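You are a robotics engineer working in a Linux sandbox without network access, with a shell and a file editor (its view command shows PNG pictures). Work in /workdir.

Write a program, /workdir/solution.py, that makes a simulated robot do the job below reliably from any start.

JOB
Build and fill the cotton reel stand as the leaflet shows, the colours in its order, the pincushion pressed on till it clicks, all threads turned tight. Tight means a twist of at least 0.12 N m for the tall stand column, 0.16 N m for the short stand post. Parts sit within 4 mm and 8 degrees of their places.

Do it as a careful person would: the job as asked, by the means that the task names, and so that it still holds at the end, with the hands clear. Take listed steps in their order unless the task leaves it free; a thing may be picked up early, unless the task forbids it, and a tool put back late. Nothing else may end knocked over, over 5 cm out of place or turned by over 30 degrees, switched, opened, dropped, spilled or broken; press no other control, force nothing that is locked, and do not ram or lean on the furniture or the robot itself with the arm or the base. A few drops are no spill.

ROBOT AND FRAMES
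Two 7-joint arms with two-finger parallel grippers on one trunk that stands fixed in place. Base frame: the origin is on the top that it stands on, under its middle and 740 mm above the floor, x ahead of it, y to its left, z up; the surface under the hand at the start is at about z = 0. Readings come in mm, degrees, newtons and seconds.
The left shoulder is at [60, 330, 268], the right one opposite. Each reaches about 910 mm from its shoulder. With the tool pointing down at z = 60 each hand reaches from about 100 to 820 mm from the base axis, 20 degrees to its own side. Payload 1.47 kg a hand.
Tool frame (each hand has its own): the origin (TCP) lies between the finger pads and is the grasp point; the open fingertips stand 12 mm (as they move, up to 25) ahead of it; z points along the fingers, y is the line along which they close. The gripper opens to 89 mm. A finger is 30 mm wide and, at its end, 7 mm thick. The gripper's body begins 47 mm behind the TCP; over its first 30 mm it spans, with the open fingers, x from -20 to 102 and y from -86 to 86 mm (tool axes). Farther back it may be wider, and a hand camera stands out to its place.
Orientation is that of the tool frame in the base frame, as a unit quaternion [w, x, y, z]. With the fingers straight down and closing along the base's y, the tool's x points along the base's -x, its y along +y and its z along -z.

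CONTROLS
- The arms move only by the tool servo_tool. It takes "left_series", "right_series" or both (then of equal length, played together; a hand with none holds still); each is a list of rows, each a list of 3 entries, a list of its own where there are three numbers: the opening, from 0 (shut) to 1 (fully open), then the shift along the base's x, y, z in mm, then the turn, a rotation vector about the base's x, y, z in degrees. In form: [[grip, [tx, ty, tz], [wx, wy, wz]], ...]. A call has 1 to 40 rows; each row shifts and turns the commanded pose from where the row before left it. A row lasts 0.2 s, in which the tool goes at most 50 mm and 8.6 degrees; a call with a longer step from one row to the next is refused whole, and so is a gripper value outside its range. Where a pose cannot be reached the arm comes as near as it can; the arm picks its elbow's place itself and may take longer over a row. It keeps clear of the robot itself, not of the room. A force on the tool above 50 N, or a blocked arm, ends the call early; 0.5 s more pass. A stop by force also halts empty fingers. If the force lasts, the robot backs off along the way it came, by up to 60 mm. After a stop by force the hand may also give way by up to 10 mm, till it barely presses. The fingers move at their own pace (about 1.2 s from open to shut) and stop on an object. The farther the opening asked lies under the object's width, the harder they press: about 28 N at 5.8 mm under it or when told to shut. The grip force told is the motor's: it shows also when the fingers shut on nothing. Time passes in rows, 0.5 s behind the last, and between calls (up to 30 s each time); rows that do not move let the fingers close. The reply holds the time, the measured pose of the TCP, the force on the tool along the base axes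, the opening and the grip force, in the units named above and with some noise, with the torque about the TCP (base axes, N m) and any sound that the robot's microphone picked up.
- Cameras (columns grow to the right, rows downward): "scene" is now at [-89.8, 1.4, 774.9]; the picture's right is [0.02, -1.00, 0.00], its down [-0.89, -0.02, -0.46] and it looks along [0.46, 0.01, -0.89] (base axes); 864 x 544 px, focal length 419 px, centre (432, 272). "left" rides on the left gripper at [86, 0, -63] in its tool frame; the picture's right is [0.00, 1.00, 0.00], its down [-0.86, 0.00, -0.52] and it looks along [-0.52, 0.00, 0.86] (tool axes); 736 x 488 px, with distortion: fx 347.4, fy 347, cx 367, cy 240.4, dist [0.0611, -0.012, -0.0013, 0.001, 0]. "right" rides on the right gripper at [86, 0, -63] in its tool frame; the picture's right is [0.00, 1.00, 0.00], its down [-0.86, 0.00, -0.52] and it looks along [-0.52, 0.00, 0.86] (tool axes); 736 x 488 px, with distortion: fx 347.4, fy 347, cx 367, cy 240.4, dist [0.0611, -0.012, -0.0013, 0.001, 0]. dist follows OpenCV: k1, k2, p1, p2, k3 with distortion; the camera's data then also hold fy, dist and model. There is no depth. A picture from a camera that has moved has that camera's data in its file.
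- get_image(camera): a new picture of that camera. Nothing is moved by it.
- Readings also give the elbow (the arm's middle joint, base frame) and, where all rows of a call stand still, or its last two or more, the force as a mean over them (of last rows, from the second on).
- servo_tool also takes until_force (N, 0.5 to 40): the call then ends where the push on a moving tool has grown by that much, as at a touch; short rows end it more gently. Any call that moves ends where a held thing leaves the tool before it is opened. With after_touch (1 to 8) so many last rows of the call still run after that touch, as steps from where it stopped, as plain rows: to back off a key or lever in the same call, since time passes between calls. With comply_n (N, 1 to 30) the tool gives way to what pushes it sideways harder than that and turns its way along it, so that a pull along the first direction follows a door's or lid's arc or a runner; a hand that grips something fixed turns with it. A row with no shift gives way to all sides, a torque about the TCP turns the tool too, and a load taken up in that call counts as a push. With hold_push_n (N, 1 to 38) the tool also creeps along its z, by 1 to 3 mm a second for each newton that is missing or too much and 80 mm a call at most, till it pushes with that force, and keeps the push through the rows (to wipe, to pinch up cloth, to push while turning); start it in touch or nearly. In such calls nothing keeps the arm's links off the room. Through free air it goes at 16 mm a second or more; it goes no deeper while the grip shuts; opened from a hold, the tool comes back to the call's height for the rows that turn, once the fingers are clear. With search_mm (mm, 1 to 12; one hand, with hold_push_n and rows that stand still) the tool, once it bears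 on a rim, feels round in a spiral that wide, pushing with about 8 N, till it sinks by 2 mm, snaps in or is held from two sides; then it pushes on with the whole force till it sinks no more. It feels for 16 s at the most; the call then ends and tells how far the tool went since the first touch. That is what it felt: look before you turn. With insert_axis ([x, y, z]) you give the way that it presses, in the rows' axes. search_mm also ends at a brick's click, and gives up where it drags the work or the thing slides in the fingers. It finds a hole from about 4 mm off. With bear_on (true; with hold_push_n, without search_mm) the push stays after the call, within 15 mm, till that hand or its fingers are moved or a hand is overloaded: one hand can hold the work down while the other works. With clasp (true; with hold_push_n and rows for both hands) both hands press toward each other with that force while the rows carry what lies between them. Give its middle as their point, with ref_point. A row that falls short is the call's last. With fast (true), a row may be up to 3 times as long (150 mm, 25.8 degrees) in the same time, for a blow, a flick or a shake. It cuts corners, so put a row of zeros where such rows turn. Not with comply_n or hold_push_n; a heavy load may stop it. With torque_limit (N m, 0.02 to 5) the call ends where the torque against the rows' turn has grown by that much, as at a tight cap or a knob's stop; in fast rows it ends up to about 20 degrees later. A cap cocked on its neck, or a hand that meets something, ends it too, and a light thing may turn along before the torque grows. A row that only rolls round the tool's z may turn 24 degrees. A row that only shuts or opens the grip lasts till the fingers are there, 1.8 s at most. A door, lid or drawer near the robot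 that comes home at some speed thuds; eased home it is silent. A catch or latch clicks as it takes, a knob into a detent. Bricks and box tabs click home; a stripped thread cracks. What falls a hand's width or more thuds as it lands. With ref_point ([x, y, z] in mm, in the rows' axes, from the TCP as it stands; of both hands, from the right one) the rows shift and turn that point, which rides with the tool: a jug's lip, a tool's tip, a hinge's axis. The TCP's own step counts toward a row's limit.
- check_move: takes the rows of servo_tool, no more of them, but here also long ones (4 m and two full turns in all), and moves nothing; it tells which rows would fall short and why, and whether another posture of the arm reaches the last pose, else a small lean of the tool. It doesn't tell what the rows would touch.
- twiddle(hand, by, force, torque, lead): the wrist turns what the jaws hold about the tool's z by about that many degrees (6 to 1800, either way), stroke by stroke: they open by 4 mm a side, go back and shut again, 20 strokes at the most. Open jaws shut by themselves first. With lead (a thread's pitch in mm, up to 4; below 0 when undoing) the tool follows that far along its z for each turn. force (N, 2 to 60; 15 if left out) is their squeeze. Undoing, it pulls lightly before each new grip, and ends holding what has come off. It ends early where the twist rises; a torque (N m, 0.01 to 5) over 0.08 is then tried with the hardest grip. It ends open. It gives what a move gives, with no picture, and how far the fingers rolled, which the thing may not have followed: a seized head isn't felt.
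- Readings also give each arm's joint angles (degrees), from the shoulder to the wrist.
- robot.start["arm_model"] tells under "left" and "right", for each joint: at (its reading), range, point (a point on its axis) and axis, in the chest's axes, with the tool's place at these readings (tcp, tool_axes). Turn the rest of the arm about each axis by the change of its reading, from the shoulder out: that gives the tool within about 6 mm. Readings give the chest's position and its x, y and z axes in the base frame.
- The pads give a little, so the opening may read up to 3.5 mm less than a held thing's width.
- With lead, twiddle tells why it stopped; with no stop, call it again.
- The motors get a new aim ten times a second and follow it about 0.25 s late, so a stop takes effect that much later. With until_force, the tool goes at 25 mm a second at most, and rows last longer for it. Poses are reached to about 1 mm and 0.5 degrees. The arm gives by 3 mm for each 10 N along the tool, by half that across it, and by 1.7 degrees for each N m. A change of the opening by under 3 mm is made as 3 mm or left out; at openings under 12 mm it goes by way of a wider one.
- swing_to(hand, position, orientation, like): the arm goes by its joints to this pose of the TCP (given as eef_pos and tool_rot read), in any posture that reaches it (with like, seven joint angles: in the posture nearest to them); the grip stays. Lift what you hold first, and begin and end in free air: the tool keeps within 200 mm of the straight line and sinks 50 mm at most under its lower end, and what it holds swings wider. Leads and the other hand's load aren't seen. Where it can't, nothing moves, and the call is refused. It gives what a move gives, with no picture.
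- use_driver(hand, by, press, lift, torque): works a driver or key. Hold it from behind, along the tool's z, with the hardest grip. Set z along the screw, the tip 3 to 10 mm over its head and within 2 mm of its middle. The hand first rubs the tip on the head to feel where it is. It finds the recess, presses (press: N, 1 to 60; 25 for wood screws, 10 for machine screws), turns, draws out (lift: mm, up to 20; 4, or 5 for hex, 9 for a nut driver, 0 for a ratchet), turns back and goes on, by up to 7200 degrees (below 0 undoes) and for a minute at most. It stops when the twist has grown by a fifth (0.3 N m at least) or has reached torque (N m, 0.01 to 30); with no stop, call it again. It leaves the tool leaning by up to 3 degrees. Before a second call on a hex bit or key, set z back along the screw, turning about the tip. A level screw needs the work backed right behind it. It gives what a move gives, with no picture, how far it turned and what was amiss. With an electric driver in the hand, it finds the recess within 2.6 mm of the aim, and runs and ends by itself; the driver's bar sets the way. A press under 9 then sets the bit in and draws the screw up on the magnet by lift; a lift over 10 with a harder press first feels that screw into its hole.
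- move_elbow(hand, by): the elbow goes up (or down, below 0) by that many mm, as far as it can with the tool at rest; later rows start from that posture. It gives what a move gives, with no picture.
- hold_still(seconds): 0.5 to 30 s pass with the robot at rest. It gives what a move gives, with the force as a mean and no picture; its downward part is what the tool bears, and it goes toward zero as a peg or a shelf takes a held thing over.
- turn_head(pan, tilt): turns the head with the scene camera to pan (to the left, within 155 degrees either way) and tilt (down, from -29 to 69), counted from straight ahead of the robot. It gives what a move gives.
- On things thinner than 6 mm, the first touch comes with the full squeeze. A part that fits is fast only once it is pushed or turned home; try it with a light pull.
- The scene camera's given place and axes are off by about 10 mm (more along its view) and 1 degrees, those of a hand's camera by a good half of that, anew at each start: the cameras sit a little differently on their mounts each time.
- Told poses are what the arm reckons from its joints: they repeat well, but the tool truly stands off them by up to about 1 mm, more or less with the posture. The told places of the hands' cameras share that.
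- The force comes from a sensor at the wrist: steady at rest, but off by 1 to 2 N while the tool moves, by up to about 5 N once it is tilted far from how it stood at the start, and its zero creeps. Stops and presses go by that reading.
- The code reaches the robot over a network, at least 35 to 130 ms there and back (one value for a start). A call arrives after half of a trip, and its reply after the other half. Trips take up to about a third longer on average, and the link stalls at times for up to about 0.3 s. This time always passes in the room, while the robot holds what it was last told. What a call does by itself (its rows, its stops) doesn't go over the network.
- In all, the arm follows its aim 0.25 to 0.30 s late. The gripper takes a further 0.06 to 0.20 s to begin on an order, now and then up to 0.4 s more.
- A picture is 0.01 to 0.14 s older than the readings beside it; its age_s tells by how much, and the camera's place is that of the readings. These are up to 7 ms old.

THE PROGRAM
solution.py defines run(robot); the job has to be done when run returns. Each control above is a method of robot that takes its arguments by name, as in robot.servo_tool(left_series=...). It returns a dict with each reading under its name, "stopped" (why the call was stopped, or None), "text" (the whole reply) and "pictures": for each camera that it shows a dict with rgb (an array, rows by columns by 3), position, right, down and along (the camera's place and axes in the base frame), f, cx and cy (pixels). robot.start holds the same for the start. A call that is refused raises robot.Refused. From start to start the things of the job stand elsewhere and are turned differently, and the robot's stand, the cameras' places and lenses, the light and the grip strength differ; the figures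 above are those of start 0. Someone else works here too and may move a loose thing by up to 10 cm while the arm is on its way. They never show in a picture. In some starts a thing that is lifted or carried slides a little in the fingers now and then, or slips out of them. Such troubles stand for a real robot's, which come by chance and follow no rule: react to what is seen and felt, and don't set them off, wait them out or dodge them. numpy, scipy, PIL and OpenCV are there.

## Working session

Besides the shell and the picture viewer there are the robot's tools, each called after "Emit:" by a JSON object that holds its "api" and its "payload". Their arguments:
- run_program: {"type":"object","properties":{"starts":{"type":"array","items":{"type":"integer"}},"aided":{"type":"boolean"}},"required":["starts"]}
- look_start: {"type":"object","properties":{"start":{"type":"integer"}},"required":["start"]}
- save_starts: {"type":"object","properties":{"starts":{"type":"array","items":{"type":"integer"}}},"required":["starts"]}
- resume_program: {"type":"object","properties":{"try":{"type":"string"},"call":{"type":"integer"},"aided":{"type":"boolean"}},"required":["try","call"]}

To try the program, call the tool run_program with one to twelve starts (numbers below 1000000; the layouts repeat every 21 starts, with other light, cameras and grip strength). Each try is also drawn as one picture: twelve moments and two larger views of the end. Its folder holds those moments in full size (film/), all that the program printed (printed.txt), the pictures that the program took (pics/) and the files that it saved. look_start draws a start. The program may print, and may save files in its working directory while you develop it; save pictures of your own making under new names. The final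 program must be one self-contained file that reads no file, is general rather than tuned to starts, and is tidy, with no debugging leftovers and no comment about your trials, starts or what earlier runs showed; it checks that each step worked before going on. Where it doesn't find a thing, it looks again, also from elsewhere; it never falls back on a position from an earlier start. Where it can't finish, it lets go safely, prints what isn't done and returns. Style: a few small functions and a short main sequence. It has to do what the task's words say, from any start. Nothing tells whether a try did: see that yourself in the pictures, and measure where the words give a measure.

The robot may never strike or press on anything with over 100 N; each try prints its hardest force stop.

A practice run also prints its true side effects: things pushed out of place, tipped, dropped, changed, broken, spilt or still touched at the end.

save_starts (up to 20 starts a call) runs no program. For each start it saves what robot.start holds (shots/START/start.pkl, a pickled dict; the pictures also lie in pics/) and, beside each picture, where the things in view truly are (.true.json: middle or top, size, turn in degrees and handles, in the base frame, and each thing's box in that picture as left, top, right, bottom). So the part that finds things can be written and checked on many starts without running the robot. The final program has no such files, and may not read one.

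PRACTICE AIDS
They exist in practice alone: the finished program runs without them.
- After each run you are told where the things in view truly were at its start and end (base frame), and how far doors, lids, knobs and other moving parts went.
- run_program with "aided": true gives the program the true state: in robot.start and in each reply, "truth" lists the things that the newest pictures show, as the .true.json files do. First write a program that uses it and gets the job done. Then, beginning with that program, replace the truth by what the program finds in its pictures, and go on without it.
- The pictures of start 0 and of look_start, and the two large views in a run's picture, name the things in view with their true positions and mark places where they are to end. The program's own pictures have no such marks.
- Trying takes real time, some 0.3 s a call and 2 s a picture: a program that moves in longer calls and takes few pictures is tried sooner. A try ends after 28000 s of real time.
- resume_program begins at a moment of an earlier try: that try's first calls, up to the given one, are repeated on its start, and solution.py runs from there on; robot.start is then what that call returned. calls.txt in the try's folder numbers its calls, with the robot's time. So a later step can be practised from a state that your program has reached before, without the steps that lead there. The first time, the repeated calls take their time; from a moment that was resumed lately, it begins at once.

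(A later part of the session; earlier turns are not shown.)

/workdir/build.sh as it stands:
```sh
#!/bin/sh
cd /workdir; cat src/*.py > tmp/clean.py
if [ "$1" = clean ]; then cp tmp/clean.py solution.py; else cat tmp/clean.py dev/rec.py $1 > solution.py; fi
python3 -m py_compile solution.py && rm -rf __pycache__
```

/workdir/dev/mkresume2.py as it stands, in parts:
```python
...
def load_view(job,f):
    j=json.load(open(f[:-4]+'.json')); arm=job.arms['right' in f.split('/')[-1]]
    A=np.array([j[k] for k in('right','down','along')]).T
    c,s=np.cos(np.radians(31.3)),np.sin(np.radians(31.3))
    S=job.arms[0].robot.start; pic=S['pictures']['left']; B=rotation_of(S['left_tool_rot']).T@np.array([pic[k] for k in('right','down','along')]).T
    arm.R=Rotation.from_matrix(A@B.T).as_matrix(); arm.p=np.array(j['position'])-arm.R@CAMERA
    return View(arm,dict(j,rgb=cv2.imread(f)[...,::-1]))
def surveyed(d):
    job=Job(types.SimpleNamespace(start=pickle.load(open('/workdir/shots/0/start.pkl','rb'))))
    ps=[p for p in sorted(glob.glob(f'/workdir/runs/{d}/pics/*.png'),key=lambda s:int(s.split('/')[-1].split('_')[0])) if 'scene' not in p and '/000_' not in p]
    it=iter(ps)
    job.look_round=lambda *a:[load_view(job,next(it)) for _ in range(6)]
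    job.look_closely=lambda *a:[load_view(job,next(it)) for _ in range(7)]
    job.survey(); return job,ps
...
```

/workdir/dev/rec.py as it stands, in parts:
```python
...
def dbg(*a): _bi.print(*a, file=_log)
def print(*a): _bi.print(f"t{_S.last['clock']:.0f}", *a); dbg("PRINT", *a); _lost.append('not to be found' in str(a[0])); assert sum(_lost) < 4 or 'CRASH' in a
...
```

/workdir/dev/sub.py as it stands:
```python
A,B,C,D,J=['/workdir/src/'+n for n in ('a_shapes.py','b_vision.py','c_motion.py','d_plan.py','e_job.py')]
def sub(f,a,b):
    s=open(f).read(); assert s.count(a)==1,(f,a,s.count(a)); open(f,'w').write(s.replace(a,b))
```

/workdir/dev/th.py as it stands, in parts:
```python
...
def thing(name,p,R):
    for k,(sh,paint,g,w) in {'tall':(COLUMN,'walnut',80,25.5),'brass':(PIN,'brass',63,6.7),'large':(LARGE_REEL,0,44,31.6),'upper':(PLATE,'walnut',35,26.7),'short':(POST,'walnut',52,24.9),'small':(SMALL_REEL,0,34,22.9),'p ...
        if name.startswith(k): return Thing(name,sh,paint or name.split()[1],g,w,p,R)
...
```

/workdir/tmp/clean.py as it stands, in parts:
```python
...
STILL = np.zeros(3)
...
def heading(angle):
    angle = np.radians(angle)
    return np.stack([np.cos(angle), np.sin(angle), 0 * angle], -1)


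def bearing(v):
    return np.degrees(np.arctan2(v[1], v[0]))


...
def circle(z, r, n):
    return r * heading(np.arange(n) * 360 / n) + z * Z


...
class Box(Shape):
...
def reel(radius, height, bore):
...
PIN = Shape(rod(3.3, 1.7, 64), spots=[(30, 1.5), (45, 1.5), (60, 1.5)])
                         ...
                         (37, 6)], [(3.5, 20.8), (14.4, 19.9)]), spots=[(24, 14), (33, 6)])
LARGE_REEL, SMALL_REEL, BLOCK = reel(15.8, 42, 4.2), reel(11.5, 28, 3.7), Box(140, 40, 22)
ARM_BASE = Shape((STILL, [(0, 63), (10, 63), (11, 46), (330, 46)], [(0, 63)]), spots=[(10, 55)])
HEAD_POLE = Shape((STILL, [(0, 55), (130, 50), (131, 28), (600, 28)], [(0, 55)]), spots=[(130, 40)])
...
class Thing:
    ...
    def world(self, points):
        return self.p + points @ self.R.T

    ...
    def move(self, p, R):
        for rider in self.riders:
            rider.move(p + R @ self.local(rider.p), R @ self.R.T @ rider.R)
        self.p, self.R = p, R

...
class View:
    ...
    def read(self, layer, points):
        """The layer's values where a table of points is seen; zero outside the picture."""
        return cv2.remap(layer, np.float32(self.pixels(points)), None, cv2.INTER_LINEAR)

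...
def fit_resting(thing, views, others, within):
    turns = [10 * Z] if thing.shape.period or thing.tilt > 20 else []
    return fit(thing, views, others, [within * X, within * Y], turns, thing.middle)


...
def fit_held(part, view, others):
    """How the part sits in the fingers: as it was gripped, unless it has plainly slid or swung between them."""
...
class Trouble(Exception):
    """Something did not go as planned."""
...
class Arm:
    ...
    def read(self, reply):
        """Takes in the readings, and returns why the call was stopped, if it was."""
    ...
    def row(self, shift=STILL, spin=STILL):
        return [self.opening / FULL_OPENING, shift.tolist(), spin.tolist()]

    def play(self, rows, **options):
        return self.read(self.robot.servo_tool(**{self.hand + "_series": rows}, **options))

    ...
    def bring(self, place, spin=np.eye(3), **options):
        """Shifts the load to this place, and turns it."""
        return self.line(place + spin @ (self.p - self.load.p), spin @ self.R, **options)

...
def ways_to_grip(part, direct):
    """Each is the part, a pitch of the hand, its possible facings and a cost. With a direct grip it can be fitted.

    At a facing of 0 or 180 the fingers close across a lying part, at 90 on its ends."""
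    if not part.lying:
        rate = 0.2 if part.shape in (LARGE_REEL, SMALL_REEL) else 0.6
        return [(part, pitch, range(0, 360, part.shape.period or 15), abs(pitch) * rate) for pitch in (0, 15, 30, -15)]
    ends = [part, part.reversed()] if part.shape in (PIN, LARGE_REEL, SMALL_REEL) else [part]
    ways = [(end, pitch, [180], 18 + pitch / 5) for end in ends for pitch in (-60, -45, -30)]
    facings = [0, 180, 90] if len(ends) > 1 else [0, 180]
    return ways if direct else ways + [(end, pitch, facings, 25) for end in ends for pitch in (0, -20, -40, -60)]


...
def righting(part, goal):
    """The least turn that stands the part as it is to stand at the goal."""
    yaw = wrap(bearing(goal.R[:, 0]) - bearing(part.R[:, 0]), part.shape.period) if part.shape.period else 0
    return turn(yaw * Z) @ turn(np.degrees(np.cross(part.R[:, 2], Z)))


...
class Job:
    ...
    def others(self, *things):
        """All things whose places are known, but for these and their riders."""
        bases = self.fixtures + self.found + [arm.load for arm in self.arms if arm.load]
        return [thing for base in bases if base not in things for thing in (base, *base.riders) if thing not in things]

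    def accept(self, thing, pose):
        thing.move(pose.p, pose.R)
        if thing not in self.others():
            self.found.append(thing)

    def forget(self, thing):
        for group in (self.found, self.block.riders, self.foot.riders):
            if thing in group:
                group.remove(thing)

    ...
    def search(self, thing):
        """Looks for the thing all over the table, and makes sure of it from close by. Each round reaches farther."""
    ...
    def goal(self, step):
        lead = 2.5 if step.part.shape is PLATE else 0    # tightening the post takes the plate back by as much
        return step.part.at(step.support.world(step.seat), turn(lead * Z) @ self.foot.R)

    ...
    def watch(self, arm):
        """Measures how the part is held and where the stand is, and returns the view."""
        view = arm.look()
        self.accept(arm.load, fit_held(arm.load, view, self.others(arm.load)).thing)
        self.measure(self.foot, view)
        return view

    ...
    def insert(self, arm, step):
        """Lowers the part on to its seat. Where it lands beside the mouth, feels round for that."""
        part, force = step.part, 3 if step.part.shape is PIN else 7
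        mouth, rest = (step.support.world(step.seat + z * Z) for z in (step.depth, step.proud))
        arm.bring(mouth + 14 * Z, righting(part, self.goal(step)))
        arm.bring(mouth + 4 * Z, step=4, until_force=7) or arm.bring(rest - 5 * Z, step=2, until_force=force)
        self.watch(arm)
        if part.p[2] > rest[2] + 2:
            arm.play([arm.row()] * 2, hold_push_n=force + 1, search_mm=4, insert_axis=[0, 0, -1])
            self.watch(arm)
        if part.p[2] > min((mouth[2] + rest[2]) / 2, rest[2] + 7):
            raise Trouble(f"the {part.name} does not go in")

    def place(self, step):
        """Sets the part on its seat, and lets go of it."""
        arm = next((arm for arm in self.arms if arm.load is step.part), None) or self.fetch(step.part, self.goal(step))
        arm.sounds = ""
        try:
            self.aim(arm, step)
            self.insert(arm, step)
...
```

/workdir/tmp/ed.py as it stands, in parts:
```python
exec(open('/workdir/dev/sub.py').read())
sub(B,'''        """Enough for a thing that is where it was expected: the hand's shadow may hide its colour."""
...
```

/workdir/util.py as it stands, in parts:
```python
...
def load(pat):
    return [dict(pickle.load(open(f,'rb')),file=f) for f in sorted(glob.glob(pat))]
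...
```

View /workdir/tmp/m4.png

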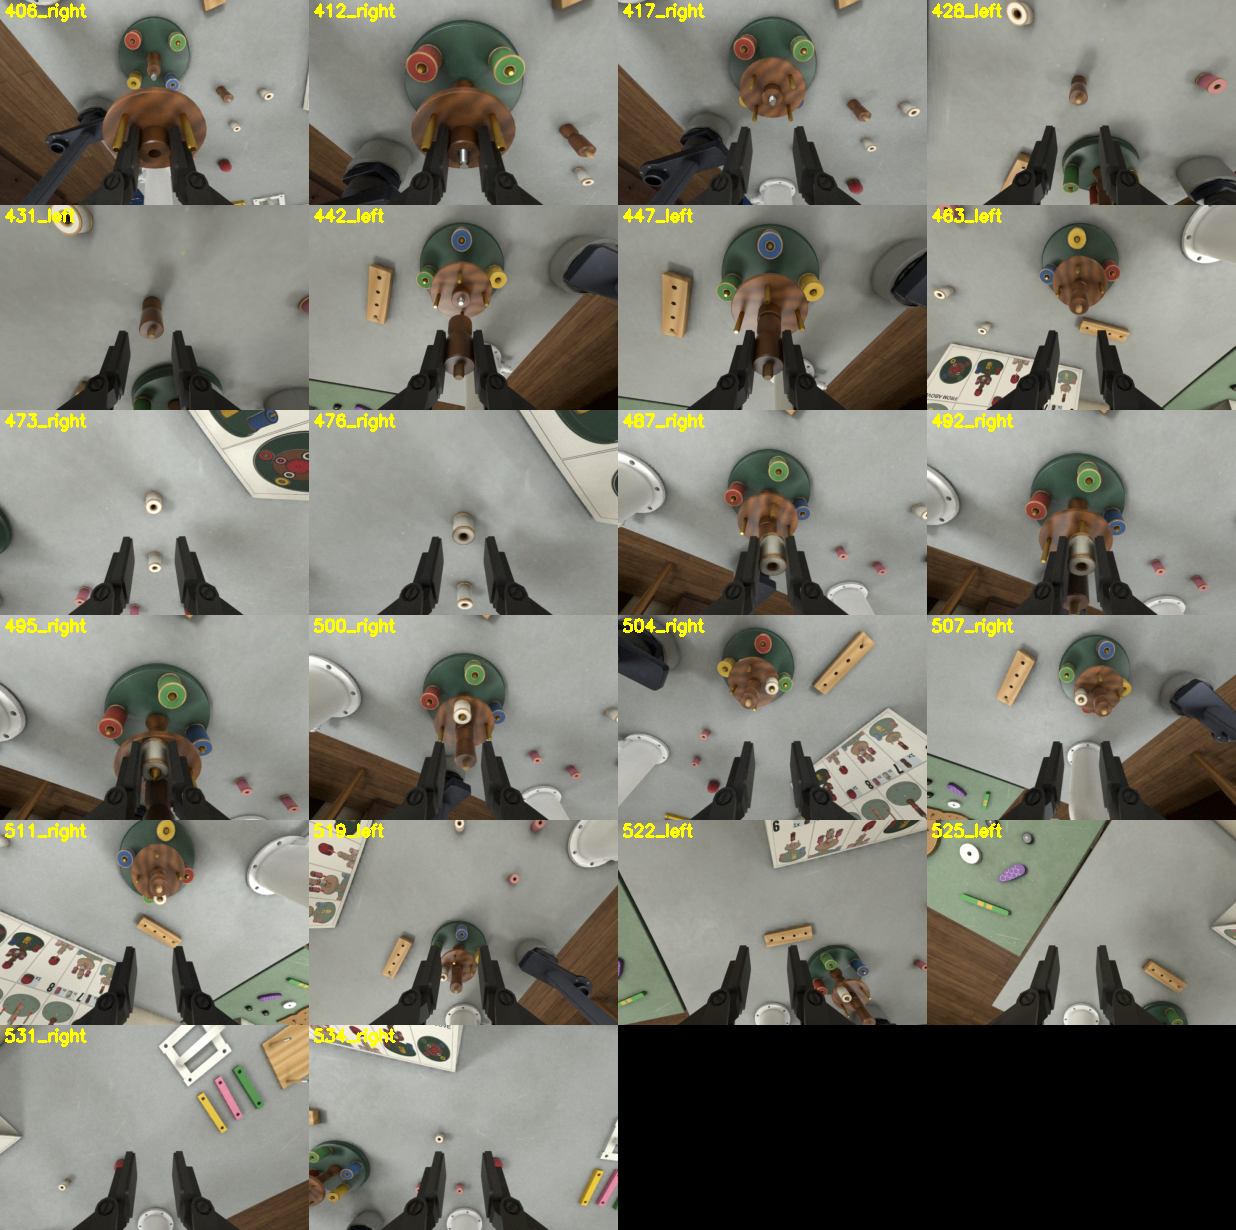

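```bash
cd /workdir && sed -n 428,446p runs/068_start123/calls.txt | tr '\n' ';'; python3 - <<'E'
import cv2,numpy as np,json
t=[]
for n in (487,492,495,500):
    f=f'/workdir/runs/068_start123/pics/{n}_right'
    print(json.load(open(f+'.json'))['position'])
    t.append(cv2.resize(cv2.imread(f+'.png')[130:450,250:490],None,fx=1.7,fy=1.7,interpolation=cv2.INTER_CUBIC))
cv2.imwrite('/workdir/tmp/m5.png',np.hstack(t))
E
cat > dev/t123.py <<'E'
exec(open('/workdir/dev/mkresume2.py').read().split("if __name__")[0])
np.set_printoptions(suppress=True,precision=1,linewidth=200)
job,ps=surveyed('068_start123')
for s in job.steps[:11]:
    g=job.goal(s); job.forget(s.part); s.part.move(g.p,g.R); job.foot.riders.append(s.part)
P='/workdir/runs/068_start123/pics/%s.png'
plate=job.steps[9].part; step=job.steps[11]; part=step.part
def V(n,w):
    a=job.arms['right' in n]; a.width=w; return load_view(job,P%n)
def show(v,n,load=None):
    job.arms[1].load=load
    m=fit_resting(job.foot,[v],job.others(job.foot),5); job.accept(job.foot,m.thing)
    q=fit_resting(plate,[v],job.others(plate),4)
    print(n,'tcp',v.p,'foot',m.thing.p,'%.1f e%.2f'%(bearing(m.thing.R[:,0]),m.edge),'plate',q.thing.p,'%.1f e%.2f'%(bearing(q.thing.R[:,0]),q.edge),'pin',q.thing.world(step.seat+34*Z))
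    return q
q=show(V('417_right',35.7),417); job.accept(plate,q.thing)
show(V('463_left',34),463)
job.forget(part)
for n in 487,492,495:
    v=V(f'{n}_right',22.9)
    if n==487: part.move(v.p-34*Z,np.eye(3))
    else: part.move(part.p+v.p-last,part.R)
    last=v.p
    h=fit_held(part,v,job.others(part)); part.move(h.thing.p,h.thing.R); print('held',h.thing.p,h.thing.p-v.p,'tilt %.1f e%.2f'%(h.thing.tilt,h.edge))
    show(v,n,part)
show(V('500_right',32),500)
E
python3 dev/t123.py
```

```text
428 842.0 s swing_to;429 844.5 s swing_to;430 844.6 s check_move;431 846.9 s servo_tool;432 848.0 s hold_still;433 848.1 s get_image;434 849.2 s servo_tool;435 850.4 s hold_still;436 850.5 s get_image;437 852.4 s servo_tool;438 853.5 s servo_tool;439 854.9 s servo_tool;440 856.4 s servo_tool;441 858.3 s servo_tool;442 860.8 s swing_to;443 860.9 s check_move;444 862.0 s servo_tool;445 863.1 s hold_still;446 863.3 s get_image;[309.2, 160.4, 286.3]
[308.4, 160.4, 242.7]
[303.2, 166.9, 211.1]
[302.3, 165.4, 290.0]
417 tcp [208.7  94.6 224.3] foot [209.   94.7   0. ] -23.7 e0.42 plate [209.   95.2 105. ] -21.0 e0.51 pin [238.7 108.4 147. ]
463 tcp [211.3  94.2 268.7] foot [210.4  93.9   0. ] -23.2 e0.48 plate [209.9  94.5 105. ] -21.4 e0.44 pin [239.7 107.5 147. ]
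held [239.2 108.3 189. ] [ -1.1  -1.1 -34. ] tilt 0.0 e0.52
487 tcp [240.3 109.3 223. ] foot [209.8  94.5   0. ] -23.3 e0.51 plate [209.3  95.2 105. ] -21.0 e0.49 pin [239.  108.4 147. ]
held [238.6 108.4 145.3] [ -1.1  -0.9 -34. ] tilt 0.0 e0.54
492 tcp [239.6 109.3 179.3] foot [209.5  94.3   0. ] -23.5 e0.50 plate [209.2  95.  105. ] -21.2 e0.47 pin [238.9 108.1 147. ]
held [233.3 115.9 113. ] [ -1.2  -0.7 -34. ] tilt 0.0 e0.45
495 tcp [234.5 116.6 147. ] foot [209.6  93.8   0. ] -23.6 e0.50 plate [208.7  94.4 105. ] -20.6 e0.45 pin [238.3 107.8 147. ]
500 tcp [233.6 114.6 226.3] foot [209.7  93.9   0. ] -23.7 e0.46 plate [209.8  94.3 105. ] -29.0 e0.32 pin [241.  103.3 147. ]
```

View /workdir/tmp/m5.png

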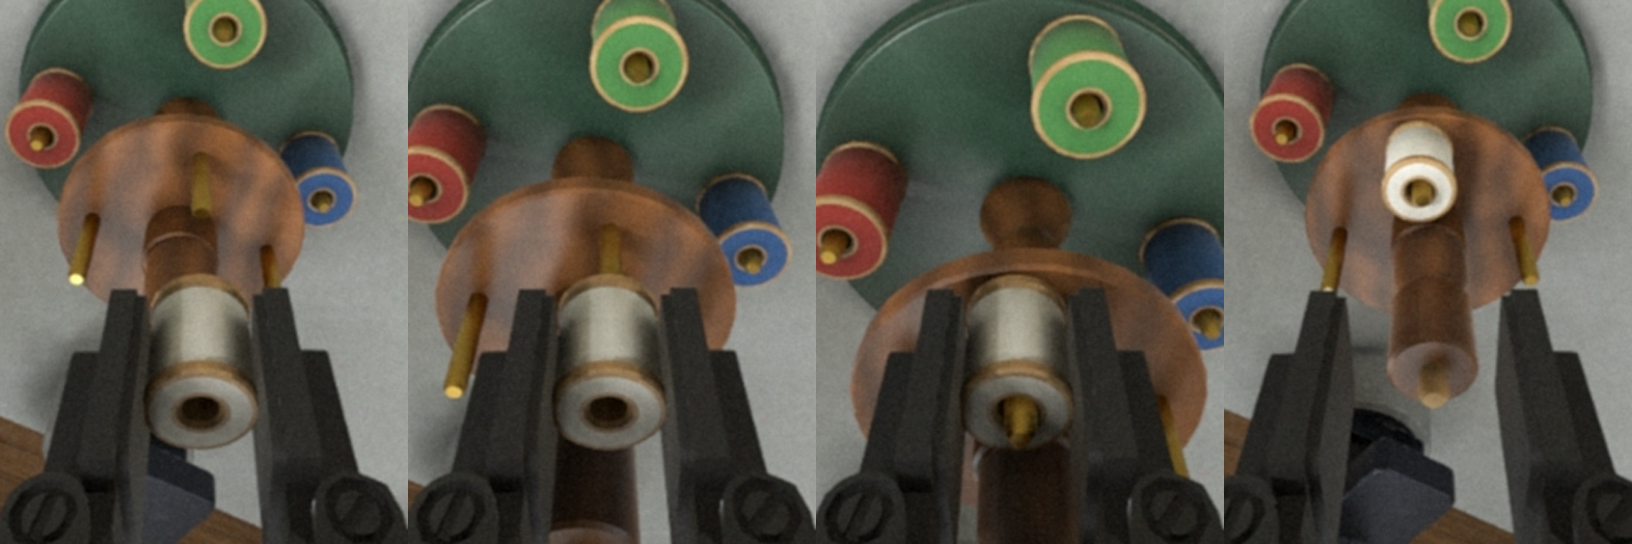

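```bash
cd /workdir && python3 - <<'E'
import glob,re,numpy as np
n=0
for f in sorted(glob.glob('runs/0[2-6]*/log.txt')):
    L=open(f).read().split('\n'); ctx=''; prev=None
    for i,l in enumerate(L):
        if l.startswith('INSERT'): ctx=l[7:]; n+=1
        m=re.search(r'servo . \[(.*?)\] f',l)
        if m:
            p=np.array(m[1].split(),float)
            if '[0, 0, -1]' in l:
                nxt=[x for x in L[i+1:i+8] if x.startswith('PRINT')]
                te=[re.search(r'true-est \[.*?\]',x)[0] for x in L[max(0,i-12):i] if ('held' in x or 'fit brass' in x or 'fit foot' in x) and 'true-est' in x][-3:]
                print(f[5:-8],ctx[:36].ljust(36),'moved',np.round(p-prev,1),'FAIL' if nxt else 'ok', ' '.join(t[9:] for t in te))
            prev=p
print(n,'insertions')
E
```

```text
037_start39                                      moved [ -1.8   0.5 -14.3] ok 
037_start39                                      moved [ -1.8  -1.9 -14.1] ok 
037_start39                                      moved [ -0.5  -2.5 -14.1] ok 
037_start39                                      moved [  2.4  -1.5 -14.3] ok 
037_start39                                      moved [  3.1  -0.2 -14.2] ok 
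037_start39                                      moved [  2.9   2.2 -14.2] ok 
037_start39                                      moved [ -0.1   2.1 -14.2] ok 
037_start39                                      moved [ -1.6   3.3 -13.8] ok 
037_start39                                      moved [ -4.3   1.7 -13.9] ok 
037_start39                                      moved [ -0.8  -1.  -14. ] ok 
037_start39                                      moved [  0.1  -1.2 -14.2] ok 
037_start39                                      moved [  2.7  -2.2 -14.2] ok 
037_start39                                      moved [  1.1   0.1 -13.9] ok 
037_start39                                      moved [  2.1   2.6 -14.1] ok 
037_start39                                      moved [  0.9   4.2 -14.1] ok 
037_start39                                      moved [ -0.7   0.6 -14. ] ok 
040_start23 t142 left tall stand column          moved [ 1.8 -1.3 -7.4] ok [-0.9  0.1  0.2] [-0.4 -1.   6. ]
040_start23 t309 left brass pin 1                moved [  3.2   0.1 -13.9] ok [-0.7 -0.3 -0.2] [-0.6  0.4  6. ]
040_start23 t346 left brass pin 2                moved [ -1.1   0.3 -13.8] ok [ 0.3 -0.2  0.5] [ 0.1 -0.1  6. ]
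040_start23 t383 left brass pin 3                moved [ -2.    1.2 -13.8] ok [-0.7  0.7 -0.2] [-0.2  0.3  6. ]
040_start23 t422 left brass pin 4                moved [  3.2  -0.2 -13.8] ok [-0.5 -0.4  0.5] [-0.   0.2  6. ]
040_start23 t467 left large green reel           moved [-4.3  2.3 -0.4] ok [-0.4 -0.3 -0.6] [-0.4  0.4  6. ] [-0.  -0.4  0. ]
040_start23 t467 left large green reel           moved [  0.2  -1.7 -49.6] ok [-0.4 -0.3 -0.6] [-0.4  0.4  6. ] [-0.  -0.4  0. ]
040_start23 t639 left upper tier plate           moved [ -0.1   0.9 -36.5] ok [-1.2  0.  -0.2] [-0.5 -0.4  6. ]
040_start23 t679 left short stand post           moved [-1.   4.1 -6.3] ok [-0.2  0.4  0.1] [-0.5 -0.5  6. ]
040_start23 t837 left small white reel 1         moved [  2.1  -0.3 -34.7] ok [-0.1 -0.1  0.5] [-0.9 -0.7  6. ]
040_start23 t874 left small pink reel 2          moved [ -0.2  -2.3 -34.5] ok [ 0.1 -0.3  0.3] [-0.3 -0.3  6. ]
040_start23 t914 left small white reel 2         moved [ -1.6   2.8 -34. ] ok [ 0.7 -0.4 -0.4] [ 0.1 -0.5  6. ]
040_start23 t955 left small pink reel 1          moved [  1.4  -0.3 -34. ] ok [-0.2  0.3  1.5] [-0.1 -0.8  6. ]
040_start23 t994 left pincushion                 moved [ 1.3  1.7 -7.7] ok [-0.6 -0.3  0.4] [-0.8 -0.5  6. ]
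040_start39 t144 left tall stand column          moved [ 2.6 -0.8 -7.4] ok [-0.1  0.2 -0.3] [ 0.1 -0.3  6. ]
040_start39 t296 left brass pin 1                moved [  0.9   0.5 -13.9] ok [-1.   0.1 -0.4] [-0.7  0.4  6. ]
040_start39 t333 left brass pin 2                moved [ -3.2   1.6 -13.9] ok [-0.4  1.  -0.2] [-0.5  1.2  6. ]
040_start39 t373 left brass pin 3                moved [ -2.8   1.8 -14. ] ok [-0.5  0.8 -0.3] [-1.4  0.8  6. ]
040_start39 t413 left brass pin 4                moved [  1.7   0.9 -13.8] ok [ 0.8  0.6 -0.4] [-0.2  0.2  6. ]
040_start39 t466 right large green reel          moved [ 4.2  5.1 -0.4] FAIL [ 0.4  0.8 -0.4] [0.1 0.8 6. ] [0.3 0.6 0. ]
040_start39 t466 right large green reel          moved [-1.6  5.1 -1.2] FAIL [ 0.4  0.8 -0.4] [0.1 0.8 6. ] [0.3 0.6 0. ]
040_start39 t603 left large yellow reel          moved [ -4.8  -0.5 -49.4] ok [-0.3  1.4  0.2] [-0.7  0.8  6. ] [0.2 0.8 0. ]
040_start39 t656 left large red reel             moved [2.7 3.9 0. ] ok [0.  0.2 0.3] [-0.8  1.1  6. ] [-0.7  0.3  0. ]
040_start39 t656 left large red reel             moved [ -3.7   2.1 -50. ] ok [0.  0.2 0.3] [-0.8  1.1  6. ] [-0.7  0.3  0. ]
040_start39 t737 right upper tier plate          moved [ -0.4   2.2 -36.9] ok [ 0.  -0.5 -0.2] [-1.   0.3  6. ]
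040_start39 t787 left short stand post           moved [ 2.4  0.2 -5.7] ok [-0.3  0.3  0.4] [-0.7  1.   6. ]
040_start39 t956 right small white reel 1        moved [ -1.2  -3.4 -33.9] ok [ 0.7  0.5 -0. ] [0.1 0.9 6. ]
040_start39 t1009 left small pink reel 2         moved [ -0.1   3.3 -34. ] ok [0.1 0.4 0.2] [-0.5  0.8  6. ]
040_start39 t1095 right small pink reel 1        moved [  1.3   1.6 -34. ] ok [0.6 0.3 0.7] [-0.1  0.5  6. ]
040_start39 t1140 right pincushion               moved [-0.7 -2.8 -7.5] ok [-0.5  0.3  6. ]
040_start51 t276 right tall stand column         moved [ 2.7 -1.5 -7.1] ok [0.  0.8 0. ] [0.  1.7 6. ]
040_start51 t432 left brass pin 1                moved [  1.5  -0.7 -13.9] ok [-0.2  0.3 -0.6] [ 0.3 -0.5  6. ]
040_start51 t468 left brass pin 2                moved [ -1.2   0.7 -13.3] ok [0.2 0.1 0.1] [ 0.5 -0.1  6. ]
040_start51 t518 right brass pin 3               moved [ -1.5   2.9 -14.2] ok [-0.4  0.6 -0.3] [0.1 0.7 6. ]
040_start51 t565 left brass pin 4                moved [  2.7  -2.7 -14.1] ok [-0.5  1.2 -2.2] [ 0.3 -0.2  6. ]
040_start51 t602 left large green reel           moved [ 3.5  3.5 -0.6] FAIL [-0.4 -0.1  0.2] [0.2 0.2 6. ] [0.5 0.7 0. ]
040_start51 t602 left large green reel           moved [ 2.7  5.2 -0.2] FAIL [-0.4 -0.1  0.2] [0.2 0.2 6. ] [0.5 0.7 0. ]
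040_start51 t700 right large blue reel           moved [ 3.3  3.8 -0.2] FAIL [0.2 1.3 0.4] [0.3 0.7 6. ] [-0.1  1.   0. ]
040_start51 t700 right large blue reel           moved [-1.9  3.9 -1.5] FAIL [0.2 1.3 0.4] [0.3 0.7 6. ] [-0.1  1.   0. ]
040_start51 t744 right large blue reel           moved [ -2.9  -1.4 -49.6] ok [-0.1  0.8  0.3] [0.3 0.6 6. ] [0.2 0.5 0. ]
040_start51 t841 left large red reel             moved [ 3.   4.1 -0.2] ok [ 0.  -0.4 -1. ] [0.3 0.3 6. ] [0.8 0.6 0. ]
040_start51 t841 left large red reel             moved [ -5.5  -1.5 -50.4] ok [ 0.  -0.4 -1. ] [0.3 0.3 6. ] [0.8 0.6 0. ]
040_start51 t986 left upper tier plate           moved [  3.    0.8 -37.5] ok [0.3 0.6 0.6] [0.6 0.6 6. ]
040_start51 t1038 right short stand post         moved [-0.7 -2.9 -6.1] ok [-0.3  0.5 -0.4] [-0.   0.3  6. ]
040_start51 t1231 right small pink reel 2        moved [  1.7  -0.8 -34.1] ok [-0.1  0.2  0.3] [-0.   0.5  6. ]
040_start51 t1280 left small white reel 2        moved [  3.4   2.3 -33.9] ok [-0.2 -0.8  0.6] [0.4 0.1 6. ]
040_start58 t139 left tall stand column          moved [ 3.2 -1.3 -6.9] ok [ 0.3  0.4 -0.3] [ 0.6 -0.3  6. ]
040_start58 t293 left brass pin 1                moved [  1.2   0.2 -14.1] ok [0.1 0.4 0.1] [0.8 0.  6. ]
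040_start58 t329 left brass pin 2                moved [ -2.1   1.3 -13.9] ok [ 0.8  0.5 -0.4] [0.7 0.3 6. ]
040_start58 t367 left brass pin 3                moved [ -2.3   2.9 -14. ] ok [-0.1 -0.5  0.3] [ 0. -0.  6.]
040_start58 t408 left brass pin 4                moved [  3.1   0.8 -14. ] ok [0.1 0.3 0.2] [ 0.4 -0.4  6. ]
040_start58 t447 left large green reel           moved [ 2.8  3.3 -0.3] FAIL [ 1.2 -0.   0.5] [ 0.6 -0.3  6. ] [ 0.3 -0.   0. ]
040_start58 t447 left large green reel           moved [ 2.8  4.8 -0.3] FAIL [ 1.2 -0.   0.5] [ 0.6 -0.3  6. ] [ 0.3 -0.   0. ]
040_start58 t586 left large yellow reel          moved [ 1.8  3.9 -0.6] FAIL [ 0.8 -0.4  0.3] [0.  0.2 6. ] [0.4 0.1 0. ]
040_start58 t586 left large yellow reel          moved [ 3.3  4.8 -0.1] FAIL [ 0.8 -0.4  0.3] [0.  0.2 6. ] [0.4 0.1 0. ]
040_start58 t630 left large yellow reel          moved [ 2.8  4.2 -0.4] FAIL [ 1.3 -0.8  0.3] [-0.1 -0.3  6. ] [ 0.6 -0.1  0. ]
040_start58 t630 left large yellow reel          moved [ 2.8  4.8 -0.1] FAIL [ 1.3 -0.8  0.3] [-0.1 -0.3  6. ] [ 0.6 -0.1  0. ]
040_start58 t673 left large yellow reel          moved [ 3.2  5.  -0.4] FAIL [ 1.1 -1.6  0. ] [-0.1 -0.2  6. ] [-0.3 -0.2  0. ]
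040_start58 t673 left large yellow reel          moved [ 2.8  4.5 -0.3] FAIL [ 1.1 -1.6  0. ] [-0.1 -0.2  6. ] [-0.3 -0.2  0. ]
040_start58 t717 left large yellow reel          moved [  2.2   3.2 -49.2] ok [ 0.5 -1.1  0.3] [-0.3  0.1  6. ] [-0.5  0.1  0. ]
040_start58 t772 left large red reel             moved [ -3.8  -2.7 -49.2] ok [-0.1 -0.2  0.3] [-0.1 -0.3  6. ] [ 0.2 -0.6  0. ]
040_start58 t813 left upper tier plate           moved [ -0.7   3.2 -36.9] ok [ 0.8  0.5 -0.6] [ 0.1 -0.4  6. ]
040_start58 t862 right short stand post          moved [ 2.3 -0.7 -6. ] ok [0.2 0.6 0. ] [-0.   0.1  6. ]
040_start58 t1042 left small white reel 1        moved [  1.8   1.5 -33.8] ok [0.4 0.8 0.3] [-0.1 -0.   6. ]
040_start58 t1096 left small pink reel 2         moved [ -0.2  -2.5 -34.2] ok [0.6 0.2 0.2] [0.1 0.2 6. ]
040_start58 t1149 right small white reel 2       moved [  3.   -1.9 -34.1] ok [-0.2  0.1 -0.4] [0.1 1.1 6. ]
040_start58 t1189 right small pink reel 1        moved [ -2.4  -3.4 -33.9] ok [-0.2  0.3 -0.6] [0.2 0.8 6. ]
040_start58 t1277 right pincushion               moved [ 2.9  1.2 -7.3] ok [0.5 1.2 6. ]
041_start51 t1562 left small pink reel 1         moved [  0.3   2.7 -34.6] ok [ 1.1 -0.8 -0.3] [0.1 0.5 6. ]
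042_start59 t342 left brass pin 2                moved [-0.5 -2.3 -8.3] ok [ 0.9  0.9 -0.6] [ 1.2 -0.3  6. ]
042_start59 t404 right brass pin 3               moved [  0.4  -0.3 -12.1] ok [0.9 0.7 0.5] [ 0.7 -0.6  6. ]
042_start60 t282 left brass pin 1                moved [  0.6   1.7 -13.3] ok [-0.8  0.6 -0.1] [0.5 1.6 6. ]
042_start60 t332 left brass pin 2                moved [ -1.6   0.3 -13.2] ok [-0.2  1.1 -0.5] [-0.2  0.9  6. ]
042_start60 t382 left brass pin 3                moved [ -1.6   0.4 -12.6] ok [ 0.5  1.  -0.2] [0.3 0.8 6. ]
042_start63 t415 right brass pin 3               moved [-0.1 -1.4 -7.1] ok [-0.9 -1.6 -0.3] [-0.5  0.1  6. ]
042_start64 t326 left brass pin 1                moved [ -0.7   2.3 -12.5] ok [-0.6  0.3  0.1] [ 0.7 -0.1  6. ]
042_start64 t424 right brass pin 3               moved [ -2.1  -3.5 -12.9] ok [-0.5  0.4 -0.7] [0.5 0.4 6. ]
042_start64 t737 right upper tier plate          moved [  1.5   0.7 -25.4] ok [-0.7  0.7 -0.3] [ 1.2 -0.8  6. ]
042_start64 t1184 right pincushion               moved [-0.5 -1.9 -4.9] ok [-0.1 -0.3  6. ]
042_start65 t948 left pincushion                 moved [-0.8 -0.3 -6. ] ok [0.  0.1 6. ]
042_start66 t666 right short stand post          moved [-1.4 -0.7 -5.4] ok [1.5 1.4 0.5] [0.7 1.7 6. ]
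042_start67 t356 left brass pin 2                moved [ -1.6   1.2 -12. ] ok [ 0.2 -0.5  0.2] [ 0.2 -0.3  6. ]
042_start67 t406 left brass pin 3                moved [ -2.2   2.2 -12.4] ok [-0.1 -0.7  0.1] [ 0.1 -1.1  6. ]
044_start69 t398 right brass pin 3               moved [ -4.   -1.4 -13.1] ok [-0.3  0.4  0.7] [0.3 0.2 6. ]
044_start70 t393 left brass pin 4                moved [ -0.4  -0.2 -13.3] ok [ 0.2 -0.1  0.1] [0.9 0.5 6. ]
044_start71 t321 left brass pin 1                moved [-1.7  2.9 -5.1] ok [-1.3  0.4 -0. ] [-0.8  0.3  6. ]
044_start71 t373 left brass pin 2                moved [ -2.2   1.1 -13. ] ok [-1.5  0.5  0.2] [-1.1  0.8  6. ]
044_start71 t427 left brass pin 3                moved [ -0.3   0.5 -11.9] ok [-0.5  0.2  0.3] [-1.2  0.9  6. ]
044_start72 t387 right brass pin 3               moved [ -1.2  -3.5 -13. ] ok [ 0.5 -0.8 -0. ] [ 0.9 -0.8  6. ]
044_start72 t450 left brass pin 4                moved [ -0.4   2.2 -12.7] ok [ 0.5 -0.2  0. ] [ 1.3 -0.4  6. ]
044_start73 t404 left brass pin 4                moved [-1.3  2.4 -7.1] ok [-0.8 -0.1 -0.2] [-0.3 -0.1  6. ]
044_start74 t323 right brass pin 1               moved [ 1.   2.  -5.7] ok [-0.3  0.3 -0.4] [-0.7  1.   6. ]
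044_start75 t324 left brass pin 1                moved [ -1.2   1.4 -12.8] ok [ 0.9  0.3 -0.4] [0.5 0.1 6. ]
045_start70 t1124 right small white reel 2       moved [ -1.5  -0.7 -33.7] ok [ 0.8  0.5 -1. ] [-0.  -0.2  6. ]
047_start76 t155 right tall stand column         moved [ 1.2  1.8 -7.3] ok [ 0.3 -0.8 -0.9] [1.2 1.4 6. ]
047_start76 t399 right brass pin 3               moved [ -2.9  -0.4 -14. ] ok [1.9 0.5 1.5] [0.1 1.  6. ]
047_start79 t300 left brass pin 1                moved [  1.6   2.1 -11.9] ok [-0.1  0.5 -0.2] [0.4 0.6 6. ]
047_start79 t354 left brass pin 2                moved [  2.1  -0.3 -12.4] ok [ 0.2  0.6 -0.4] [0.6 0.9 6. ]
047_start79 t410 left brass pin 3                moved [  0.2  -1.5 -12.2] ok [-0.2 -0.8  0.5] [0.2 0.2 6. ]
047_start81 t319 left brass pin 2                moved [  0.    0.7 -12.8] ok [-0.4  0.8 -0.1] [-0.5  1.3  6. ]
047_start81 t723 left short stand post           moved [-1.   0.8 -5.6] ok [0.  0.5 0.9] [-0.3  1.6  6. ]
047_start81 t889 right small white reel 1        moved [ -0.6  -2.2 -32.7] ok [ 0.4 -0.7 -0.3] [-0.2 -0.1  6. ]
047_start81 t1026 right small pink reel 2        moved [  2.   -2.1 -32.5] ok [ 0.2  1.4 -0.7] [0.5 0.1 6. ]
047_start84 t363 left brass pin 2                moved [ -0.4  -0.8 -13.1] ok [ 0.5 -1.   0.4] [ 0.4 -0.4  6. ]
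047_start84 t426 right brass pin 3               moved [ -3.9  -2.3 -12.9] ok [0.2 0.1 0.2] [-0.2  0.1  6. ]
047_start84 t488 left brass pin 4                moved [ -1.3   0.4 -11.9] ok [ 0.4 -0.1 -0.3] [0.6 0.1 6. ]
049_start58 t762 left brass pin 2                moved [  0.4  -1.8 -12.4] ok [-1.4  0.1 -0.3] [ 0.7 -0.1  6. ]
050_start58 t849 left brass pin 1                moved [-0.1 -0.3 -1. ] FAIL [-6.5  2.9  1.3] [ 0.3 -0.5  6. ]
050_start58 t875 left brass pin 1                moved [ 0.9 -0.2 -2.4] FAIL [-7.8  4.9  0.8] [ 0.8 -0.2  6. ]
050_start58 t901 left brass pin 1                moved [-0.2  0.8 -1.7] FAIL [-11.3   5.3   1.9] [ 0.4 -0.4  6. ]
050_start58 t929 left brass pin 1                moved [ 3.1 -4.2 -3.1] ok [-13.1   6.9   2. ] [ 0.5 -0.4  6. ]
050_start58 t1326 left brass pin 2               moved [ -1.    1.2 -13.9] ok [ 1.9 -2.6  1.8] [0.  0.1 6. ]
053_start100 t331 left brass pin 2                moved [ -0.3   0.2 -12.1] ok [ 0.8  0.7 -0.1] [-0.2  0.9  6. ]
053_start100 t368 left brass pin 3                moved [ -2.7  -3.1 -12.7] ok [ 0.4  0.7 -0.2] [-0.3  0.5  6. ]
053_start100 t1024 left pincushion                moved [-1.2 -0.1 -5.1] ok [-0.2  0.7  6. ]
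053_start85 t329 left brass pin 1                moved [  0.2  -1.9 -13.3] ok [-0.4  0.3 -0.4] [0.7 0.8 6. ]
053_start87 t334 right brass pin 2               moved [ -1.6  -3.5 -12.6] ok [-0.1  0.6  0.4] [ 0.  -0.2  6. ]
053_start87 t387 right brass pin 3               moved [ -2.2  -0.7 -13.9] ok [ 1.1  0.2 -0.3] [ 0.9 -0.   6. ]
053_start87 t896 right small white reel 2        moved [ -0.9  -1.  -33.7] ok [1.2 0.7 0.2] [0.7 0.1 6. ]
053_start89 t362 right brass pin 3               moved [ -2.6  -1.1 -12.4] ok [ 0.  -0.4 -0.1] [-0.3 -0.8  6. ]
053_start90 t440 right brass pin 3               moved [ -1.6  -1.2 -13.5] ok [ 0.6 -0.4 -0.3] [-0.5  0.3  6. ]
053_start91 t304 left brass pin 1                moved [  0.3   2.4 -12.2] ok [-0.1  1.1  0. ] [0.  0.6 6. ]
053_start91 t348 left brass pin 2                moved [  0.1  -2.  -12.3] ok [ 0.4  0.7 -0.1] [0.1 0.1 6. ]
056_start104 t397 left brass pin 3                moved [  0.4   1.9 -13.8] ok [ 1.1  1.  -0.9] [ 0.4 -0.6  6. ]
061_start203 t375 left brass pin 2                moved [ 2.6 -3.2 -7.5] ok [ 0.1 -0.1  6. ] [-0.1  0.7 -0.4] [ 0.1 -1.1  6. ]
061_start203 t903 right small white reel 2        moved [  2.9   1.8 -33.9] ok [-0.  -0.7  6. ] [-4.9 -2.9  0.3] [-0.3 -0.7  6. ]
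061_start225 t538 left large red reel             moved [ 2.3 -1.  -0.5] FAIL [-0.7  4.   0.1] [-0.1  1.   0.3] [-0.2  1.4  6. ]
061_start225 t571 left large red reel             moved [ 1.4  0.  -0.7] FAIL [-0.5  3.4  0.1] [-0.5 -0.3  1. ] [-0.5  1.2  6. ]
061_start225 t603 left large red reel             moved [ 1.7 -2.1 -0.7] FAIL [-0.8  3.2  0.1] [-0.8  0.3  1.3] [-0.2  1.3  6. ]
061_start226 t307 left brass pin 1                moved [  1.9   1.7 -13.3] ok [ 1.6 -1.1  6. ] [ 0.4 -1.3 -0.2] [ 1.3 -1.3  6. ]
061_start226 t361 left brass pin 2                moved [  0.   -1.2 -12.7] ok [ 0.6 -0.8  6. ] [-0.1 -2.   0.3] [ 0.6 -1.   6. ]
061_start226 t440 left brass pin 4                moved [ -2.6   2.9 -12.4] ok [ 1.4 -1.6  6. ] [ 1.4 -1.8 -0. ] [ 1.3 -2.1  6. ]
061_start226 t1014 left small pink reel 2         moved [ -1.6  -0.5 -31.9] ok [ 0.7 -0.4  6. ] [ 1.5 -2.4  0.5] [ 0.4 -0.5  6. ]
061_start238 t292 left brass pin 1                moved [ -1.   -2.1 -13. ] ok [-0.8  0.   6. ] [ 0.   0.3 -0.2] [-0.8  0.4  6. ]
962 insertions
```

```bash
cd /workdir && python3 - <<'E'
exec(open('/workdir/dev/sub.py').read())
sub(J,'''        """Lowers the part on to its seat. Where it lands beside the mouth, feels round for that."""
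        part, force = step.part, 3 if step.part.shape is PIN else 7
        mouth, rest = (step.support.world(step.seat + z * Z) for z in (step.depth, step.proud))
        arm.bring(mouth + 14 * Z, righting(part, self.goal(step)))
        arm.bring(mouth + 4 * Z, step=4, until_force=7) or arm.bring(rest - 5 * Z, step=2, until_force=force)
        self.watch(arm)
        if part.p[2] > rest[2] + 2:
            arm.play([arm.row()] * 2, hold_push_n=force + 1, search_mm=4, insert_axis=[0, 0, -1])
            self.watch(arm)
        if part.p[2] > min((mouth[2] + rest[2]) / 2, rest[2] + 7):
            raise Trouble(f"the {part.name} does not go in")
''','''        """Lowers the part on to its seat. Where it lands beside the mouth, feels round for that.

        The pin under a reel would be dragged along, so a reel is lifted and tried a little aside instead."""
        part, force = step.part, 3 if step.part.shape is PIN else 7
        mouth, rest = (step.support.world(step.seat + z * Z) for z in (step.depth, step.proud))
        nudges = [*circle(0, 0.13 * part.shape.radius, 6)] if part.shape in REELS else []
        arm.bring(mouth + 14 * Z, righting(part, self.goal(step)))
        for aside in [STILL, *nudges]:
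            if not arm.bring(mouth + aside + 4 * Z, step=4, until_force=7):
                arm.bring(rest + aside - 5 * Z, step=2, until_force=force)
            self.watch(arm)
            if part.p[2] > rest[2] + 2 and not nudges:
                arm.play([arm.row()] * 2, hold_push_n=force + 1, search_mm=4, insert_axis=[0, 0, -1])
                self.watch(arm)
            if part.p[2] < min((mouth[2] + rest[2]) / 2, rest[2] + 7):
                return
        raise Trouble(f"the {part.name} does not go in")
''')
sub(A,'''LARGE_REEL, SMALL_REEL, BLOCK = reel(15.8, 42, 4.2), reel(11.5, 28, 3.7), Box(140, 40, 22)
''','''REELS = LARGE_REEL, SMALL_REEL = reel(15.8, 42, 4.2), reel(11.5, 28, 3.7)
BLOCK = Box(140, 40, 22)
''')
sub(D,"part.shape in (LARGE_REEL, SMALL_REEL) else 0.6","part.shape in REELS else 0.6")
sub(D,"part.shape in (PIN, LARGE_REEL, SMALL_REEL) else","part.shape in (PIN, *REELS) else")
E
python3 dev/mkresume2.py 068_start123 11 right | cut -c1-100
cat >> tmp/res.py <<'E'

_aim = Job.aim; _k = [0]
def _bad_aim(self, arm, step):
    _aim(self, arm, step)
    if step.part.shape in REELS:
        _k[0] += 1; e = (1.4 + 0.3 * _k[0]) * heading(100 * _k[0]); dbg('   INJECT', e)
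        step.support.move(step.support.p + e, step.support.R)
Job.aim = _bad_aim
E
./build.sh tmp/res.py
```

```text
{'foot': [211.0, 92.0, 0.0], 'tall stand column': [211.0, 92.0, 20.0], 'brass pin 1': [271.0, 115.0,
```

Emit:
{"api": "resume_program", "payload": {"try": "runs/068_start123", "call": 429, "aided": true}}

```text
start 123: the program ran to its end; ended at 1196 s after 270 calls; force stops 0; side effects: none; picture: runs/069_start123/film.png
truly, at the start (base frame, mm): iron stand foot middle [210.0, 93.0, 16.0], turned -114.0 degrees; brass reel pin middle [360.0, 266.0, 37.0], turned 90.0 degrees; brass reel pin middle [360.0, 232.0, 37.0], turned 90.0 degrees; brass reel pin middle [360.0, 198.0, 37.0], turned 90.0 degrees; brass reel pin middle [361.0, 164.0, 37.0], turned 90.0 degrees; large cotton reel middle [278.0, -115.0, 21.0], turned -96.0 degrees; large cotton reel middle [473.0, 94.0, 21.0], turned -59.0 degrees; large cotton reel middle [419.0, 100.0, 21.0], turned 177.0 degrees; large cotton reel middle [201.0, 285.0, 21.0], turned -67.0 degrees; upper tier plate middle [464.0, -217.0, 21.0], turned 109.0 degrees; small cotton reel middle [184.0, -157.0, 14.0], turned 20.0 degrees; small cotton reel middle [455.0, -106.0, 14.0], turned 155.0 degrees; small cotton reel middle [207.0, -285.0, 14.0], turned -111.0 degrees; small cotton reel middle [369.0, -194.0, 14.0], turned -149.0 degrees; tall stand column middle [492.0, 28.0, 61.0], turned 96.0 degrees; short stand post middle [351.0, -58.0, 31.0], turned -67.0 degrees
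truly, at the end (base frame, mm): iron stand foot middle [210.0, 95.0, 16.0], turned -113.0 degrees; brass reel pin middle [269.0, 118.0, 38.0], turned 159.0 degrees; brass reel pin middle [186.0, 154.0, 38.0], turned 128.0 degrees; brass reel pin middle [234.0, 35.0, 38.0], turned 82.0 degrees; large cotton reel middle [233.0, 34.0, 41.0], turned -58.0 degrees; large cotton reel middle [270.0, 118.0, 41.0], turned -7.0 degrees; large cotton reel middle [187.0, 154.0, 41.0], turned 169.0 degrees; upper tier plate middle [210.0, 95.0, 126.0], turned -112.0 degrees; small cotton reel middle [197.0, 125.0, 127.0], turned 12.0 degrees; small cotton reel middle [239.0, 108.0, 127.0], turned 144.0 degrees; small cotton reel middle [222.0, 64.0, 127.0], turned -180.0 degrees; small cotton reel middle [179.0, 82.0, 127.0], turned 127.0 degrees; short stand post middle [210.0, 95.0, 162.0], turned -98.0 degrees
t1080 the small pink reel 2 does not go in
t1108 the small pink reel 2 does not go in
t1196 the stand is built
```

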